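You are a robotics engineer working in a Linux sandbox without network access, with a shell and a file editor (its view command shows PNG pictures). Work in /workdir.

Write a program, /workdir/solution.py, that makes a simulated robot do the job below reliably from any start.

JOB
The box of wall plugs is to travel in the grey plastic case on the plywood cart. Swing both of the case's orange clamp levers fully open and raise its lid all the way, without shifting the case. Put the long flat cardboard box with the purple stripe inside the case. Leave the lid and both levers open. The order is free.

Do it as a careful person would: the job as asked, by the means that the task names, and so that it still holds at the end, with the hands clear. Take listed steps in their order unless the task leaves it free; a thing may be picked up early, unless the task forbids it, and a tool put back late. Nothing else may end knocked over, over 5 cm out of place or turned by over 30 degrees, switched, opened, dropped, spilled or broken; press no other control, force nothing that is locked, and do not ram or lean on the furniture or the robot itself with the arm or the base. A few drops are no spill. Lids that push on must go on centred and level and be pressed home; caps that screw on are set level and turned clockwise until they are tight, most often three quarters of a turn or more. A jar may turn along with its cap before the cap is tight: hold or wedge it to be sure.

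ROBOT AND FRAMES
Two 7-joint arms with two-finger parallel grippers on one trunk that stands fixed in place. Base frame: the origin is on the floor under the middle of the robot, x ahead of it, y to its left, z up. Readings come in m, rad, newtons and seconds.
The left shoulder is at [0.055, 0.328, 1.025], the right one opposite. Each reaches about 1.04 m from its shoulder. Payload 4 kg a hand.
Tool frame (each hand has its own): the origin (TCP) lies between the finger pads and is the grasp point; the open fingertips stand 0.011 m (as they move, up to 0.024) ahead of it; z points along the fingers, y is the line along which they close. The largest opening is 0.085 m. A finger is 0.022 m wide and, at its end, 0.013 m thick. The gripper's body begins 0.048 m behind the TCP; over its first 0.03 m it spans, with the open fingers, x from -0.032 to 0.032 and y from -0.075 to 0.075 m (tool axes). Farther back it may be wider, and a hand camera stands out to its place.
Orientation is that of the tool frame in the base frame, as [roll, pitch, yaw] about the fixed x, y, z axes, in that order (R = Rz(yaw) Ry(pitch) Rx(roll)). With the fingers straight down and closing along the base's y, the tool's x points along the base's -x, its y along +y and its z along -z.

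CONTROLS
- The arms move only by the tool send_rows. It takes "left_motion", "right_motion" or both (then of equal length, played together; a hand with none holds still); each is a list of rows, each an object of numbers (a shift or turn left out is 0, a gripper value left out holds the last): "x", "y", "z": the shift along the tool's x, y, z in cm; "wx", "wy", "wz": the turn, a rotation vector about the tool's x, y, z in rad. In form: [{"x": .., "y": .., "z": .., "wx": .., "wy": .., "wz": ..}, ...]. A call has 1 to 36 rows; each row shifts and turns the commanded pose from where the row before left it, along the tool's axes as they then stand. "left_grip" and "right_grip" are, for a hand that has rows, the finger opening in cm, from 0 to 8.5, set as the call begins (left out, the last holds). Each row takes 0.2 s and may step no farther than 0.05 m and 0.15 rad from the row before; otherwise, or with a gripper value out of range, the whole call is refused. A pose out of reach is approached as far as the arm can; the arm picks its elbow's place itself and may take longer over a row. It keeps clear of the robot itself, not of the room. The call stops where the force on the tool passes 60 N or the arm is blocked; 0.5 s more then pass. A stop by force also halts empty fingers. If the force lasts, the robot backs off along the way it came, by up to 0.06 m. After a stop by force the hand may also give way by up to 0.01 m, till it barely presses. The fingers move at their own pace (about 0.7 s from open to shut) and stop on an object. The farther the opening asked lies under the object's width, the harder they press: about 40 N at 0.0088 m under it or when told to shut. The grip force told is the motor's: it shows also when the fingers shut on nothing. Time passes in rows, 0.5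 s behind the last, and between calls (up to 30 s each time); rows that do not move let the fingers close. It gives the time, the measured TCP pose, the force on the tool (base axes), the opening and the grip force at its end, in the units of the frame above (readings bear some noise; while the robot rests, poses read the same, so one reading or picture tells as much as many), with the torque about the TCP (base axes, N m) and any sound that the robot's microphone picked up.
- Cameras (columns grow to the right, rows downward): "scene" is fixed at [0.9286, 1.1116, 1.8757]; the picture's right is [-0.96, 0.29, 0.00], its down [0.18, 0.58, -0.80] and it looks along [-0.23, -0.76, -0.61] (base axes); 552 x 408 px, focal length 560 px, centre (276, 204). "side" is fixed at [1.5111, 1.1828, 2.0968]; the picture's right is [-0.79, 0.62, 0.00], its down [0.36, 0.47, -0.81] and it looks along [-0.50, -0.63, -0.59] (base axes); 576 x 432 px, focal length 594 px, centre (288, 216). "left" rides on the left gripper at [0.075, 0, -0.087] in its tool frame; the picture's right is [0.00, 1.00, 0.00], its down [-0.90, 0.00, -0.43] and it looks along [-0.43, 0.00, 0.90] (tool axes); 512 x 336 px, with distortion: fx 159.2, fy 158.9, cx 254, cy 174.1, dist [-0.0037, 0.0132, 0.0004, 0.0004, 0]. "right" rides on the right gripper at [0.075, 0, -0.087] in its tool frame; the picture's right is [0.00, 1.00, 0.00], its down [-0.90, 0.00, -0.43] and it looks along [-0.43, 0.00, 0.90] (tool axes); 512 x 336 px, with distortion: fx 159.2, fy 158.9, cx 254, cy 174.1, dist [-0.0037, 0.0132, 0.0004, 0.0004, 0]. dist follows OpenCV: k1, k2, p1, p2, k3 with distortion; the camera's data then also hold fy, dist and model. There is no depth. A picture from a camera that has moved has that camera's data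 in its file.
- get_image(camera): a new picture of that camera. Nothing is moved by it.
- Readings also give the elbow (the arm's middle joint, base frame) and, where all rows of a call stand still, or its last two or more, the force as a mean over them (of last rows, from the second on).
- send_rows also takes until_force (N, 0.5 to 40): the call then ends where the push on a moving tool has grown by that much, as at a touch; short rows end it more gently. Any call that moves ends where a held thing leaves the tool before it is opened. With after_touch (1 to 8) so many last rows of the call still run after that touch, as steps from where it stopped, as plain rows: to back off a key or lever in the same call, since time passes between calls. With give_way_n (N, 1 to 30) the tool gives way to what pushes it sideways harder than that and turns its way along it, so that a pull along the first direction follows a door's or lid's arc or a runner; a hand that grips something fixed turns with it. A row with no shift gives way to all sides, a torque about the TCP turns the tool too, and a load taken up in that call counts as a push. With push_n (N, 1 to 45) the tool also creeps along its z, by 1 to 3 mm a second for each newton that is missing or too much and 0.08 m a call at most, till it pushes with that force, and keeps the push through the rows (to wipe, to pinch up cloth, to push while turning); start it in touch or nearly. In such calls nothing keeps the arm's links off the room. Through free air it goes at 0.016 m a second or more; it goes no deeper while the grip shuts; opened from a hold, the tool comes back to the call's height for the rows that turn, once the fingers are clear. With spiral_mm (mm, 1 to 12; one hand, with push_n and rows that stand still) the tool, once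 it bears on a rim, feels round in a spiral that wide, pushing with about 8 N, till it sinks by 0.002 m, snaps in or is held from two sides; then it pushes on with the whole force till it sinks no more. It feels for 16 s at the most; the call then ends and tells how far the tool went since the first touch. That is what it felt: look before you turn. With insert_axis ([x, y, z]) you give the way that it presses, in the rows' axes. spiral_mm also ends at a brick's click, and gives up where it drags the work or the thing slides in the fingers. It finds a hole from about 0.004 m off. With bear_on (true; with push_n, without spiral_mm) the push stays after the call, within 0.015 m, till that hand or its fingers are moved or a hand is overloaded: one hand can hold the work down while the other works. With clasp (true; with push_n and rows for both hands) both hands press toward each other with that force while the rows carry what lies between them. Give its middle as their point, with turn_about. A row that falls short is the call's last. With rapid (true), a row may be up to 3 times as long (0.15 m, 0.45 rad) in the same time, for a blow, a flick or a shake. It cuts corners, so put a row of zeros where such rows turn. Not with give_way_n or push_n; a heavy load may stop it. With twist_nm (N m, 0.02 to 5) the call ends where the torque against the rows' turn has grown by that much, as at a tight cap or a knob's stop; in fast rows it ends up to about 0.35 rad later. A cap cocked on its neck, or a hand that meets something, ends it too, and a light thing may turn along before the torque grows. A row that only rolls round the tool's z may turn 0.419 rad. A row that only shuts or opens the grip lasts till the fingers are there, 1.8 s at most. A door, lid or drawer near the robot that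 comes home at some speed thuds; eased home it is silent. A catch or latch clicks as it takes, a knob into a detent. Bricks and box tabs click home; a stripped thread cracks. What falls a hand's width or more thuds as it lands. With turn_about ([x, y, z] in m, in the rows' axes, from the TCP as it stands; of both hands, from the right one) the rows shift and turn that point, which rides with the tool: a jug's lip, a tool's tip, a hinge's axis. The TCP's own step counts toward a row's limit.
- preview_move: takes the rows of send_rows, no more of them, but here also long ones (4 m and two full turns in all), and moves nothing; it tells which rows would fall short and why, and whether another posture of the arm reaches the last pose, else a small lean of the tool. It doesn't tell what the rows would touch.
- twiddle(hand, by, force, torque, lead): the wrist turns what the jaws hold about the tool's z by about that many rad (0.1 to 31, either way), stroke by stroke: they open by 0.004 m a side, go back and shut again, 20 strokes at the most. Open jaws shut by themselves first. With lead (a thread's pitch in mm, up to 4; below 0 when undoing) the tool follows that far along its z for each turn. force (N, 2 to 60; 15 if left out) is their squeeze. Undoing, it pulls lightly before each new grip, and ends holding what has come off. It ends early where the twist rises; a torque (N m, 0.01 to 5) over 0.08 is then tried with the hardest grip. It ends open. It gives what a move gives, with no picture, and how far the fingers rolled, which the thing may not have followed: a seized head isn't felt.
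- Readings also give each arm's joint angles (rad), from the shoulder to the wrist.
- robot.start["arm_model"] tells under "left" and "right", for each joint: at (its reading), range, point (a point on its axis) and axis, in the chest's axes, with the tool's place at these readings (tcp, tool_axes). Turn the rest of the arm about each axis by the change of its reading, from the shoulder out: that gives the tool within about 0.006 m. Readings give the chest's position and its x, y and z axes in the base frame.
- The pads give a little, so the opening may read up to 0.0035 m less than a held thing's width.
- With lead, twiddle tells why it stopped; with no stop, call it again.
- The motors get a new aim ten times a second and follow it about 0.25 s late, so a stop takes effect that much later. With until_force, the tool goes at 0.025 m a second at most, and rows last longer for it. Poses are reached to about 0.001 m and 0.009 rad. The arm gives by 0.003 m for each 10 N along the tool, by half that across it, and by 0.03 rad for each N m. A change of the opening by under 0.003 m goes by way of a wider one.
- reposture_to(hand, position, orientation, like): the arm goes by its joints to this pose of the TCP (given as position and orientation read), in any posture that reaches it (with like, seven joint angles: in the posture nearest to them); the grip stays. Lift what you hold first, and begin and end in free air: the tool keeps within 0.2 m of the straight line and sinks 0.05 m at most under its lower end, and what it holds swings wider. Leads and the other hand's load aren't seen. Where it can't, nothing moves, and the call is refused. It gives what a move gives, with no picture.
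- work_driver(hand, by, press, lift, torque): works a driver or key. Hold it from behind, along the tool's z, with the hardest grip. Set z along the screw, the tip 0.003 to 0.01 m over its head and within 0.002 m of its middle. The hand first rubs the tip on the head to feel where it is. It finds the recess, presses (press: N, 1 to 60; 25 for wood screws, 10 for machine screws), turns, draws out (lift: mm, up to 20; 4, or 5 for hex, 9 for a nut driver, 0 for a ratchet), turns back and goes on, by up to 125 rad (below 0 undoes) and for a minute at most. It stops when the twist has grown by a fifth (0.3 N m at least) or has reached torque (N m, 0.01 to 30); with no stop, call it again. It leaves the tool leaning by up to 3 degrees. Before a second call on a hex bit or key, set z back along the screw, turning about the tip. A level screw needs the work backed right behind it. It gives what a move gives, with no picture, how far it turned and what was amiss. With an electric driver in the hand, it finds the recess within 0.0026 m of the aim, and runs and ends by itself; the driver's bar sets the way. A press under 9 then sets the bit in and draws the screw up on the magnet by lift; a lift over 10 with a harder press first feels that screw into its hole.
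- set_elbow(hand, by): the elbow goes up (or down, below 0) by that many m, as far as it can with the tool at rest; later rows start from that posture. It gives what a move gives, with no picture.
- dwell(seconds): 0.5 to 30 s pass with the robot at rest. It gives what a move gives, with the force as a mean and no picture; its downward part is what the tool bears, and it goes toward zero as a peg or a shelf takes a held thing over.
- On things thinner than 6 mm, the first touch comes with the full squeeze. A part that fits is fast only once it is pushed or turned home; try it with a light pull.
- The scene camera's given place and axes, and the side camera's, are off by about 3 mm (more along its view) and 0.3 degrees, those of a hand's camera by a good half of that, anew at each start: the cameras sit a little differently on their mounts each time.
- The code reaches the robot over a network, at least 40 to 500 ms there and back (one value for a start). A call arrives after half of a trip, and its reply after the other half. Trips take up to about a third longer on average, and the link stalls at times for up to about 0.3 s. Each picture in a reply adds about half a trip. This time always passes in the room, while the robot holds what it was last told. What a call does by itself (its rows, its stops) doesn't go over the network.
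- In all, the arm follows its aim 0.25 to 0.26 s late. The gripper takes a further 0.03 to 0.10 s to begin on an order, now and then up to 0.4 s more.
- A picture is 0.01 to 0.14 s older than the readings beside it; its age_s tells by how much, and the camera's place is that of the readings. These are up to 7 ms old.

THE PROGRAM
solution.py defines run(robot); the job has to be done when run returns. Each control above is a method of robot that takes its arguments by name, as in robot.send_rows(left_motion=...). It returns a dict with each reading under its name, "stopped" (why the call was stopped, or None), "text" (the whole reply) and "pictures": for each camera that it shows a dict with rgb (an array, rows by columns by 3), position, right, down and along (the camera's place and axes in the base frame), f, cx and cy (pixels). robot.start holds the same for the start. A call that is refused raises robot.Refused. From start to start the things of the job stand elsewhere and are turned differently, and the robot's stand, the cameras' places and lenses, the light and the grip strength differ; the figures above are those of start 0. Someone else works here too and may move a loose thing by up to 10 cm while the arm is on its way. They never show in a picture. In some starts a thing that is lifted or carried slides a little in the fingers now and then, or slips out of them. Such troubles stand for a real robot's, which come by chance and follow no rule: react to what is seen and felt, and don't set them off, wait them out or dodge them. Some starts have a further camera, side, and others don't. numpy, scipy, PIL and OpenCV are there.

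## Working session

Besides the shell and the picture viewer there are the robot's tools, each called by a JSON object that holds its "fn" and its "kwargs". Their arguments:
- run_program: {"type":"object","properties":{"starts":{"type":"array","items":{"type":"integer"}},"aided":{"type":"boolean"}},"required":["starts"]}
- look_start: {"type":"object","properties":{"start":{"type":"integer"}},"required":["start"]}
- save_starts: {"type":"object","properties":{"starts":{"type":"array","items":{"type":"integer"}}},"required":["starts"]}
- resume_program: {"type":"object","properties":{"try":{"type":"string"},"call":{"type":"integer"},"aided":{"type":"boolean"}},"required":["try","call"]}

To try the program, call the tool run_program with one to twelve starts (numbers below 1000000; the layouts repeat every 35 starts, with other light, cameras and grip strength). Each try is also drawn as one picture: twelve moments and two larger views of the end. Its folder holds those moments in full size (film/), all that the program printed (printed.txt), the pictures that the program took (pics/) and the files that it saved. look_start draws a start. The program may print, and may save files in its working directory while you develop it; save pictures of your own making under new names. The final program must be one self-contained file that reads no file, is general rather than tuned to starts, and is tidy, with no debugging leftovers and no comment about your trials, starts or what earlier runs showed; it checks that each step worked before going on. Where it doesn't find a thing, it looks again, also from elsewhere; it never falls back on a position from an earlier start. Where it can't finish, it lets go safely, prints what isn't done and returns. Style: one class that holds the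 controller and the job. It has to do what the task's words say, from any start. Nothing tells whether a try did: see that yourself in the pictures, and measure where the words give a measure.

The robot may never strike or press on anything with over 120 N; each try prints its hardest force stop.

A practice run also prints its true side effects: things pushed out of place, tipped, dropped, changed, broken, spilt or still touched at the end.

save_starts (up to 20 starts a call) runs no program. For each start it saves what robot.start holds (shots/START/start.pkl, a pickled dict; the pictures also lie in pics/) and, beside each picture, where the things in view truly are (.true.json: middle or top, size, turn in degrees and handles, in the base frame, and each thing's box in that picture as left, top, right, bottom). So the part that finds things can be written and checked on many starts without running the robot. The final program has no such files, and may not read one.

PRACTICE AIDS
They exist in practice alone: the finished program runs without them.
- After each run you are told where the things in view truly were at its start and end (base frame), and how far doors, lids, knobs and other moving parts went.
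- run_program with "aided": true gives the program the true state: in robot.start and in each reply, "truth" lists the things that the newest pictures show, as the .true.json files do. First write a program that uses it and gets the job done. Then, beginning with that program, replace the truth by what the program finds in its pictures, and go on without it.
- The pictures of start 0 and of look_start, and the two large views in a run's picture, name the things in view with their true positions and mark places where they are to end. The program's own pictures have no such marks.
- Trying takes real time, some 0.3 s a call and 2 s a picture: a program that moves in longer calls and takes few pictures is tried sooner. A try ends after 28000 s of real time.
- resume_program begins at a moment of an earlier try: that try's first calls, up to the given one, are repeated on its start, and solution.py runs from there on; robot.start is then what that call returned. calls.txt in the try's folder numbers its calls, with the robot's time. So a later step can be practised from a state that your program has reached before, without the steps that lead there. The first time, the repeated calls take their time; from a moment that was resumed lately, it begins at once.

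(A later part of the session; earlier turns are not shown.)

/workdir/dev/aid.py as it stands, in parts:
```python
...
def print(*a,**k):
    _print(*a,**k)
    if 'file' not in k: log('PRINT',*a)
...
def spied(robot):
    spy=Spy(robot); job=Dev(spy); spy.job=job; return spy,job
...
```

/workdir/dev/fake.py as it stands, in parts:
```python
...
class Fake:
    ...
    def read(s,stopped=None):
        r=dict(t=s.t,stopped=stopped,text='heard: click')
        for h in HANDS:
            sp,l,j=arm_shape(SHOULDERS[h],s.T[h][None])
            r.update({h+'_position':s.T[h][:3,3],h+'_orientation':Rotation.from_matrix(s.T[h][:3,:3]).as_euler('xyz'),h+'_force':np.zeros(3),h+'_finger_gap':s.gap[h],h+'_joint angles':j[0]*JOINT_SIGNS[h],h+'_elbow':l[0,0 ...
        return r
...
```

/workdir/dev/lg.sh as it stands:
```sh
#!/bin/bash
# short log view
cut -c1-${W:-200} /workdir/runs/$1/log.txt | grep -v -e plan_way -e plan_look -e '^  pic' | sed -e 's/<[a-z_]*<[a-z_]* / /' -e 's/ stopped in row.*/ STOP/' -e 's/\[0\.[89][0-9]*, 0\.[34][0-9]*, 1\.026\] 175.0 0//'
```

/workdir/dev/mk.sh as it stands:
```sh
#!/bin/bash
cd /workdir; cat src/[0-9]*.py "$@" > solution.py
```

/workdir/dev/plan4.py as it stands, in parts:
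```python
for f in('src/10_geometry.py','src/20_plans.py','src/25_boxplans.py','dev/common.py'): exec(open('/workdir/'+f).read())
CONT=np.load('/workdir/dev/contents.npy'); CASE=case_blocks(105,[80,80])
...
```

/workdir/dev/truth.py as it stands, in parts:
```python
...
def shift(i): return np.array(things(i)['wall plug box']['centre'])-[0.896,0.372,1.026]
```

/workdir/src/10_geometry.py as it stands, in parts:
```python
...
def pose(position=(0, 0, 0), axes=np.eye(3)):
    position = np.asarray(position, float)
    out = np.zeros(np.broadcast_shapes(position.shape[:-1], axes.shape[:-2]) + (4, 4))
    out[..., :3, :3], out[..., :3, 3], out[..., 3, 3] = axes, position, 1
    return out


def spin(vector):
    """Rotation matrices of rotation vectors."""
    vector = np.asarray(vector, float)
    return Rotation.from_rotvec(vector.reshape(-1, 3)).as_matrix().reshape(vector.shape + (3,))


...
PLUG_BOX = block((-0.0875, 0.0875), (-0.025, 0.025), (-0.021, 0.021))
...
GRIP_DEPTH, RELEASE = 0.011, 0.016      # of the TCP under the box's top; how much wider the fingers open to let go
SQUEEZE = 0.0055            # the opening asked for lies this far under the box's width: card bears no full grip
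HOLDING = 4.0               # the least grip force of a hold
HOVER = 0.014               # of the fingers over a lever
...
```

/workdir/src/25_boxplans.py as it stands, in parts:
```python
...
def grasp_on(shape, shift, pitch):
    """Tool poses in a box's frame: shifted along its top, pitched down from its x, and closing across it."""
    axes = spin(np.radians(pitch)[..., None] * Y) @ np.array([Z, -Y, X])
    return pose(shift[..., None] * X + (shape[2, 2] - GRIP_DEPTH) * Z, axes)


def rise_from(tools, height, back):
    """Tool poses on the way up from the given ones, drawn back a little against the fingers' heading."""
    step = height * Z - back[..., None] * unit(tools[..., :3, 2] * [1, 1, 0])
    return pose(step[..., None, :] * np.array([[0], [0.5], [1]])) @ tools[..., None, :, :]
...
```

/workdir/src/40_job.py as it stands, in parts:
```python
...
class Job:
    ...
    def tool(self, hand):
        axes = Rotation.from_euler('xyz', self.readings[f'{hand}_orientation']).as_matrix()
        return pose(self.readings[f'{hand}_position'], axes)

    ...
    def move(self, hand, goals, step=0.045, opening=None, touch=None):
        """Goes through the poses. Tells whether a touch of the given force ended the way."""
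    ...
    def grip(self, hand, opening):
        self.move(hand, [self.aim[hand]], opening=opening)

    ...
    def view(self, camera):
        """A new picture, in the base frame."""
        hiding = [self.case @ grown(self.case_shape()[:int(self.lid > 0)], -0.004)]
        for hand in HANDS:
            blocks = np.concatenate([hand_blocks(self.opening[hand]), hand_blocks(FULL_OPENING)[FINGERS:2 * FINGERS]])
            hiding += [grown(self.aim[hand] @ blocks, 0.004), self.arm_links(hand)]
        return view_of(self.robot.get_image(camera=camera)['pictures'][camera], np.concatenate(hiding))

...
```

```bash
cd /workdir; grep -n "" runs/020_start25/calls.txt | sed -n '55,75p' | cut -c1-160; ls runs/020_start25 | head -30; for r in 020_start23 020_start5 019_start3 019_start25 019_start27 019_start0 019_start28 019_start23 018_start22 018_start3; do echo $r; W=230 dev/lg.sh $r | grep -E "plan_offer|plan_grasp|close_on| grip " | head -7 | sed -e 's/\[80.0, [0-9.]*, 10[0-9.]*\]//' -e 's/el.*C\[[^]]*\]//' | grep -v -E "plan_offer -[0-9]{2,3}\." | tr '\n' ';' | cut -c1-500; echo; done
```

```text
55:55 151.9 s preview_move
56:56 156.7 s send_rows
57:57 156.7 s get_image
58:58 162.3 s send_rows
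59:59 164.4 s send_rows
60:60 164.5 s get_image
61:61 167.1 s send_rows
62:62 172.8 s send_rows
63:63 172.8 s get_image
64:64 176.3 s get_image
65:65 180.5 s preview_move
66:66 184.7 s send_rows
67:67 184.7 s get_image
68:68 186.7 s get_image
69:69 187.8 s preview_move
70:70 192.9 s send_rows
71:71 193.0 s get_image
72:72 197.5 s preview_move
73:73 201.7 s send_rows
74:74 206.5 s send_rows
75:75 206.5 s get_image
calls.txt
film
film.png
log.txt
p01_scene.pkl
p02_right.pkl
p03_right.pkl
p04_right.pkl
p05_scene.pkl
p06_right.pkl
p07_scene.pkl
p08_right.pkl
p09_right.pkl
p10_right.pkl
p11_scene.pkl
p12_right.pkl
p13_left.pkl
p14_left.pkl
p15_scene.pkl
p16_scene.pkl
p17_left.pkl
p18_side.pkl
p19_left.pkl
p20_scene.pkl
p21_scene.pkl
p22_side.pkl
p23_left.pkl
p24_left.pkl
p25_left.pkl
p26_right.pkl
020_start23
    > plan_offer -1.5 (-48,45) 0.2s;    > plan_grasp -6.8 (-5,41) 1.5s;    > plan_grasp -0.4 (-52,63) 1.3s;194.6 l grip 1 [-484 -432  156] F [0.2 0.3 0.7] g52/15N  ;    > plan_grasp -0.4 (-52,63) 1.3s;223.0 r grip 1 [ 45  11 289] F [1.3 0.3 0.5] g48/10N  [0.834, -0.226, 1.159] 101.0 47 inhand [-3  1  0];

020_start5
    > plan_offer -1.4 (-48,45) 0.4s;    > plan_grasp -2.0 (-9,49) 2.1s;166.3 l grip 1 [482 280 151] F [ 0.5 -0.8  3.2] g52/21N  ;187.2 l grip 1 [-52 -56  33] F [ 1.1  1.5 -1. ] g66/0N  [0.727, -0.244, 0.906] 135.0 0;

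019_start3
    > plan_offer -1.4 (-48,45) 0.3s;    > plan_grasp -1.1 (-21,56) 2.2s;172.8 l grip 1 [-463 -219  159] F [ 0.1 -1.6  0.3] g46  ;193.8 l grip 1 [  0 -71  39] F [-0.   0.4  0. ] g67  [0.671, -0.053, 0.906] -165.0 0;

019_start25
    > plan_offer -1.3 (-47,44) 0.3s;    > plan_grasp -17.9 (35,39) 2.3s;    > plan_grasp -0.6 (-52,65) 2.3s;166.4 l grip 1 [-310  396  155] F [-0.4 -0.8  2.8] g49  ;    > plan_grasp -0.6 (-52,65) 2.0s;    > plan_grasp -0.1 (-50,70) 2.3s;

019_start27
    > plan_offer -1.4 (-48,45) 0.3s;    > plan_grasp -5.5 (-11,45) 2.2s;    > plan_grasp -7.6 (-46,37) 2.2s;185.6 l grip 1 [476 369 157] F [ 0.3 -0.5  0.6] g46   heard: crack;    > plan_grasp -8.7 (-43,37) 2.7s;210.2 l grip 1 [-53 -30  35] F [ 2.3  0.1 -1.1] g66  [0.758, -0.282, 0.906] 131.0 0;

019_start0
    > plan_offer -1.5 (-47,45) 0.3s;    > plan_grasp -1.2 (-14,53) 1.9s;182.1 l grip 1 [ 249 -386  155] F [ 0.1 -0.9  0.2] g45   heard: crack;200.0 l grip 1 [  2 -93  44] F [-0.3  0.4 -0.8] g66  [0.869, -0.011, 0.906] 157.0 0;

019_start28
    > plan_offer -1.4 (-47,45) 0.4s;    > plan_grasp -14.6 (35,46) 2.3s;    > plan_grasp -0.6 (-51,64) 2.1s;175.6 l grip 1 [-338  377  156] F [-0.   0.1  1.5] g49  [0.897, 0.371, 1.026] 176.0 0;    > plan_grasp -0.6 (-52,66) 2.3s;203.7 r grip 1 [  57 -159  379] F [-1.2 -2.3 -0.6] g43  [0.706, -0.22, 1.256] 90.0 38 inhand [-4 -5 16] heard: crack;

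019_start23
    > plan_offer -1.5 (-47,45) 0.4s;    > plan_grasp -6.8 (4,42) 2.2s;    > plan_grasp -0.4 (-52,63) 2.0s;210.1 l grip 1 [-484 -434  158] F [ 0.1 -1.1  2.1] g46  [0.932, 0.406, 1.026] 176.0 0 heard: crack;    > plan_grasp -0.4 (-52,63) 2.0s;238.9 r grip 1 [ 70 -43 281] F [2.3 0.5 0.1] g45  [0.769, -0.205, 1.164] 100.0 37 inhand [-1 -2  8];

018_start22
    > plan_offer -1.5 (-49,45) 0.3s;    > plan_grasp -7.0 (33,50) 2.3s;    > plan_grasp -0.5 (-51,64) 2.1s;179.7 l grip 1 [-273  324  154] F [0.6 0.2 1.2] g52  [0.862, 0.406, 1.027] 175.0 1;    > plan_grasp -0.5 (-51,64) 2.0s;    > plan_grasp -1.0 (-51,60) 2.0s;

018_start3
    > plan_offer -1.4 (-47,45) 0.4s;    > plan_grasp -1.1 (-22,56) 2.0s;190.6 l grip 1 [-463 -219  158] F [-0.5 -0.2 -0.8] g49  [0.896, 0.37, 1.027] 175.0 0;212.1 l grip 1 [ -1 -62  37] F [-0.8 -0.3 -0.4] g66  [0.679, -0.06, 0.906] -166.0 0;
```

```bash
cd /workdir; cat dev/show.py; cat dev/e8.py; cat dev/r2.py; grep -n "pic" runs/020_start28/log.txt | tail -12; grep -n "pic" runs/020_start25/log.txt | head -20 | tail -8
```

```text
import sys,pickle,cv2,numpy as np
out=sys.argv[1]; cols=int(sys.argv[2]); sc=float(sys.argv[3]); ims=[]
for f in sys.argv[4:]:
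    d=pickle.load(open(f,'rb')); im=d['pic']['rgb'][...,::-1]; im=cv2.resize(im,(int(512*sc),int(512*sc*im.shape[0]/im.shape[1])),interpolation=cv2.INTER_CUBIC)
    cv2.putText(im,'/'.join(f.split('/')[-2:])[:-4]+' '+d['who'],(5,18),0,0.5,(0,255,255),1); ims.append(im)
H=max(i.shape[0] for i in ims); ims=[np.pad(i,((0,H-i.shape[0]),(0,0),(0,0))) for i in ims]
while len(ims)%cols: ims.append(ims[0]*0)
cv2.imwrite(out,np.vstack([np.hstack(ims[k:k+cols]) for k in range(0,len(ims),cols)]))
def run(robot):
    spy=Spy(robot); job=Job(spy); spy.job=job
    job.case=true_case(spy.truth); job.postured={'right'}; job.opening['right']=0; h='right'
    job.levers=[80,35]
    job.move(h,[pose(0.02*Z)@job.aim[h]@pose(-0.05*Z)])
    try: job.raise_lid()
    except RuntimeError as e: print(e)
    print(open('log.txt').read()[-1200:])
def run(robot):
    spy=Spy(robot); job=Job(spy); spy.job=job
    job.case=true_case(spy.truth)
    order=sorted((0,1),key=lambda k:min(np.linalg.norm(job.shoulder(h)-PIVOTS[k]) for h in HANDS))
    front=np.array([[0.145,-0.18,0.11],[0.145,0.18,0.11],[-0.05,-0.18,0.11],[-0.05,0.18,0.11]])
    job.look(front)
    for k in order: job.swing_lever(k)
    job.look(front); job.picture('scene')
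    job.case=true_case(spy.truth)
    job.raise_lid()
    job.look(place(BOTTOM,CUBE[1::2])); job.picture('scene')
    job.case=true_case(spy.truth)
    for n,t in spy.truth.items():
        p=job.in_case(pose(t['centre']))[:3,3]
        if abs(p[0])<0.13 and abs(p[1])<0.18: log(n,np.round(p,3),t.get('size'))
    b=spy.truth['wall plug box']; box=job.in_case(pose(b['centre'],spin(np.radians(b['yaw']-180)*Z)))
    job.look(place(box@PLUG_BOX,CUBE),'left')
    g=grasp_on(PLUG_BOX,np.array([-0.01]),np.array([50.]))
    path=job.case@pick_merit(job.shoulder('left'),box,PLUG_BOX,g,case_blocks(105,[80,80]))[1][0]
    job.go('left',path[::-1],opening=0.085); job.picture('left')
    job.move('left',path[::-1],step=0.01); job.picture('left')
    job.move('left',path[:1],opening=0.043)
    job.move('left',path,step=0.01); job.picture('left'); job.picture('scene')
    log(spy.truth['wall plug box'])
    job.move('left',path[::-1],step=0.01); job.move('left',path[:1],opening=0.085); job.move('left',path,step=0.01)
97:151.3 l go<pick_up<stow_box 3 [-622   -7  370] F [0.3 0.2 0.3] g85/0N el157 sp-29 [80.0, 79.9, 105.0] C[0.1 0.5 -0.0] [0.896, 0.372, 1.026] 175.0 0
98:158.7 l reposture<go<pick_up 0 [-493   53  457] F [-0.5  1.  -0.1] g85/0N el5 sp168 [80.0, 79.9, 105.0] C[0.1 0.5 -0.0] [0.896, 0.372, 1.026] 175.0 0
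100:164.5 l go<pick_up<stow_box 21 [-360  352  247] F [ 0.6 -0.7  1.8] g85/0N el9 sp100 [80.0, 79.9, 105.0] C[0.1 0.5 -0.0] [0.896, 0.372, 1.026] 175.0 0
101:  pic 13 left pick_up<stow_box<_run_code
103:170.2 l take<pick_up<stow_box 21 [-339  377  151] F [-0.5  0.5 -0.5] g85/0N el6 sp112 [80.0, 79.9, 105.0] C[0.1 0.5 -0.0] [0.896, 0.372, 1.026] 175.0 0
105:  pic 14 left close_on_box<take<pick_up
106:174.4 l pick_up<stow_box<_run_code 10 [-363  354  241] F [-0.7  0.2 -1.1] g52/22N el8 sp102 [80.0, 79.9, 105.0] C[0.1 0.5 -0.0] [0.865, 0.375, 1.114] 175.0 0 inhand [1 1 3]
107:  pic 15 left box_has_slid<stow_box<_run_code
116:  pic 16 left box_has_slid<hand_over<stow_box
120:  pic 17 right close_on_box<take<hand_over
128:  pic 18 right box_has_slid<stow_box<_run_code
137:  pic 19 right look<look_inside<stow_box
96:142.4 r rest<go<pick_up 27 [ -59 -354  449] F [ 0.1  0.4 -0.1] g0/30N el34 sp170 [80.0, 79.9, 105.0] C[0.7 -1.0 -0.0] [0.896, 0.372, 1.026] 175.0 0
97:143.7 l go<pick_up<stow_box 3 [-620   34  369] F [-0.3  0.7  0.4] g85/0N el159 sp-29 [80.0, 79.9, 105.0] C[0.7 -1.0 -0.0] [0.896, 0.372, 1.026] 175.0 0
98:151.0 l reposture<go<pick_up 0 [-488   84  457] F [-0.2  0.2 -0.2] g85/0N el1 sp167 [80.0, 79.9, 105.0] C[0.7 -1.0 -0.0] [0.896, 0.372, 1.026] 175.0 0
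100:156.7 l go<pick_up<stow_box 21 [-334  378  249] F [0.2 0.1 1.7] g85/0N el11 sp98 [80.0, 79.9, 105.0] C[0.7 -1.0 -0.0] [0.896, 0.372, 1.026] 175.0 0
101:  pic 13 left pick_up<stow_box<_run_code
103:162.3 l take<pick_up<stow_box 22 [-309  394  153] F [-0.6 -0.1  0.1] g85/0N el4 sp113 [80.0, 79.9, 105.0] C[0.7 -1.0 -0.0] [0.896, 0.372, 1.026] 175.0 0
105:  pic 14 left close_on_box<take<pick_up
106:167.1 l pick_up<stow_box<_run_code 10 [-334  374  242] F [-0.3  1.  -1.6] g44/2N el8 sp103 [80.0, 79.9, 105.0] C[0.7 -1.0 -0.0] [0.859, 0.375, 1.091] 175.0 13 inhand [ -5   0 -21]
```

```bash
cd /workdir; cat > dev/e9.py <<'E'
def run(robot):
    spy,job=spied(robot); h='left'; job.postured={'left','right'}
    job.view('scene'); b=spy.truth['wall plug box']; box=pose(b['centre'],spin(np.radians(b['yaw']-180)*Z))
    for pitch,depths in ((45,(-0.006,0,0.004,0.008,0.011)),(35,(-0.008,-0.004,0,0.004)),(55,(0.004,0.008,0.012,0.016))):
        for d in depths:
            g=pose((GRIP_DEPTH-d)*Z)@grasp_on(PLUG_BOX,np.array(-0.047),np.array(float(pitch)))
            job.move(h,[box@g],step=0.01); out=[]
            for o in (0.055,0.051,0.0475):
                job.grip(h,o); job.grip(h,o); r=job.readings
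                out.append('%.1f/%.0fN Fz%.1f'%(1000*r['left_finger_gap'],r['left_grasp_force'],r['left_force'][2]))
            job.grip(h,0.07)
            print(pitch,d,'true depth %.1f'%(1000*(b['centre'][2]+0.021-job.tool(h)[2,3])),out,job.heard)
    job.move(h,[box@pose(0.008*Z)@grasp_on(PLUG_BOX,np.array(-0.047),np.array(55.))],step=0.01)
    for o in (0.046,0.0445,0.043,0.0415,0.040,0.0385,0.037,0.03):
        job.grip(h,0.07); job.grip(h,o); r=job.readings; a='%.1f/%.0fN'%(1000*r['left_finger_gap'],r['left_grasp_force']); job.grip(h,o); r=job.readings
        print('asked',o,a,'%.1f/%.0fN'%(1000*r['left_finger_gap'],r['left_grasp_force']),job.heard)
        if 'crack' in job.heard: break
E
dev/mk.sh dev/aid.py dev/e9.py
```

```text
(no output)
```

{"fn": "resume_program", "kwargs": {"try": "020_start25", "call": 57, "aided": true}}

```text
start 25: the program ran to its end; ended at 278 s after 124 calls; force stops 0; side effects: plug box broken; plug box is still touched; picture: runs/021_start25/film.png
truly, at the start (base frame, m): wiring case first catch middle [0.817, -0.297, 0.959], turned to 0.0 degrees (shut 0.0, open 80.0); wiring case second catch middle [0.968, -0.142, 0.959], turned to 0.0 degrees (shut 0.0, open 80.0); wiring case lid middle [0.794, -0.124, 0.978], turned to -0.0 degrees (shut 0.0, open 105.0); wall plug box middle [0.896, 0.372, 1.026], turned 175.0 degrees; cover cap bag middle [0.559, 0.345, 0.974]; hinge pack middle [0.546, 0.338, 0.921], turned -139.0 degrees; fittings carton middle [0.59, 0.286, 0.929], turned -139.0 degrees; lid middle [0.694, 0.281, 1.08], turned -135.0 degrees; shelf pin bag middle [0.578, 0.189, 0.901]; hand wipe tub middle [0.694, 0.281, 0.982], turned -135.0 degrees; spirit level middle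 [0.612, 0.619, 0.914], turned -132.0 degrees; wall plug middle [0.707, 0.509, 0.885], turned -85.0 degrees
truly, at the end (base frame, m): wiring case first catch middle [0.834, -0.313, 0.939], turned to 80.0 degrees (shut 0.0, open 80.0); wiring case second catch middle [0.985, -0.158, 0.939], turned to 79.9 degrees (shut 0.0, open 80.0); wiring case lid middle [0.673, -0.006, 1.106], turned to 105.0 degrees (shut 0.0, open 105.0); wall plug box middle [0.899, 0.372, 1.026], turned 176.0 degrees; wiring case top [0.793, -0.123, 0.885], turned 46.0 degrees; wall plug tub middle [0.895, 0.357, 0.942], turned -95.0 degrees; wall plug refill middle [0.932, 0.354, 0.936], turned -95.0 degrees; wall plug middle [0.844, 0.403, 0.887], turned 80.0 degrees; wall plug middle [0.862, 0.402, 0.887], turned 80.0 degrees; wall plug middle [0.854, 0.318, 0.887], turned 79.0 degrees; wall plug middle [0.838, 0.319, 0.887], turned 86.0 degrees; wall plug middle [0.872, 0.316, 0.887], turned -95.0 degrees; wall plug middle [0.889, 0.315, 0.887], turned 78.0 degrees; lid middle [0.694, 0.281, 1.08], turned -135.0 degrees; hand wipe tub middle [0.694, 0.281, 0.982], turned -135.0 degrees; plastic cup middle [0.824, 0.52, 0.914], turned -135.0 degrees
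truly, parts that move: wiring case first catch turns from 0 (shut) to 80 (open) degrees: 0 at the start, 0 to 80 on the way, 80 at the end; wiring case second catch turns from 0 (shut) to 80 (open) degrees: 0 at the start, 0 to 79.9 on the way, 79.9 at the end; wiring case lid turns from 0 (shut) to 105 (open) degrees: -0 at the start, -0 to 105 on the way, 105 at the end; sander switch slides from 0 (shut) to 14 (open) mm: 0 at the start, 0 to 0 on the way, 0 at the end; sander battery release key turns from 0 (shut) to 12 (open) degrees: -0 at the start, -0 to -0 on the way, -0 at the end
45 -0.006 true depth -4.1 ['55.3/0N Fz-0.2', '51.1/0N Fz-0.9', '49.6/6N Fz0.2'] 
45 0 true depth 1.7 ['55.2/0N Fz0.2', '51.1/0N Fz0.0', '49.6/7N Fz1.0'] 
45 0.004 true depth 5.5 ['55.3/0N Fz0.1', '51.2/0N Fz-0.4', '49.4/8N Fz0.5'] 
45 0.008 true depth 9.8 ['54.6/0N Fz-0.6', '51.8/1N Fz0.9', '51.1/7N Fz0.2'] 
45 0.011 true depth 12.8 ['55.3/0N Fz-0.4', '53.5/3N Fz-0.2', '52.5/7N Fz2.7'] 
35 -0.008 true depth -5.8 ['55.2/0N Fz0.8', '51.1/0N Fz0.1', '49.5/6N Fz0.4'] 
35 -0.004 true depth -2.3 ['55.2/0N Fz0.0', '51.1/0N Fz-0.4', '49.2/8N Fz1.0'] 
35 0 true depth 1.9 ['54.9/0N Fz0.4', '50.6/0N Fz-0.7', '49.1/9N Fz0.3'] 
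35 0.004 true depth 6.2 ['54.5/0N Fz-0.9', '52.9/5N Fz2.9', '51.5/20N Fz2.3'] 
55 0.004 true depth 5.4 ['55.2/0N Fz0.0', '51.1/0N Fz-0.2', '50.1/8N Fz-0.4'] 
55 0.008 true depth 9.9 ['55.3/0N Fz1.4', '51.4/0N Fz0.5', '49.7/7N Fz0.8'] 
55 0.012 true depth 14.0 ['55.2/0N Fz0.2', '51.1/0N Fz0.1', '49.7/8N Fz0.8'] 
55 0.016 true depth 17.7 ['55.5/0N Fz0.0', '53.6/3N Fz1.5', '52.6/14N Fz-0.4'] 
asked 0.046 49.2/14N 49.2/13N 
asked 0.0445 49.3/17N 49.3/18N 
asked 0.043 48.9/22N 48.9/21N 
asked 0.0415 46.8/21N 46.8/21N 
asked 0.04 46.6/28N 46.6/28N 
asked 0.0385 45.6/32N 45.6/32N heard: crack
```

```bash
cd /workdir; python3 - <<'E'
def sub(f,a,b,n=1):
    s=open(f).read(); assert s.count(a)>=1,(f,a); open(f,'w').write(s.replace(a,b) if n==0 else s.replace(a,b,n))
sub('src/25_boxplans.py','''    """Tool poses in a box's frame: shifted along its top, pitched down from its x, and closing across it."""
    axes = spin(np.radians(pitch)[..., None] * Y) @ np.array([Z, -Y, X])
    return pose(shift[..., None] * X + (shape[2, 2] - GRIP_DEPTH) * Z, axes)
''','''    """Tool poses in a box's frame: shifted along its top, pitched down from its x, and closing across it.

    The lower the pitch, the shallower the grasp, so that the links behind the pads don't pinch the box's edges.
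    """
    pitch = np.radians(pitch)[..., None]
    depth = np.minimum(GRIP_DEPTH, 0.028 * np.sin(pitch) - 0.0195 * np.cos(pitch) - 0.005)
    return pose(shift[..., None] * X + (shape[2, 2] - depth) * Z, spin(pitch * Y) @ np.array([Z, -Y, X]))
''')
sub('src/10_geometry.py','HOLDING = 4.0 ','HOLDING = 2.0 ')
E
dev/mk.sh dev/aid.py
```

```text
(no output)
```

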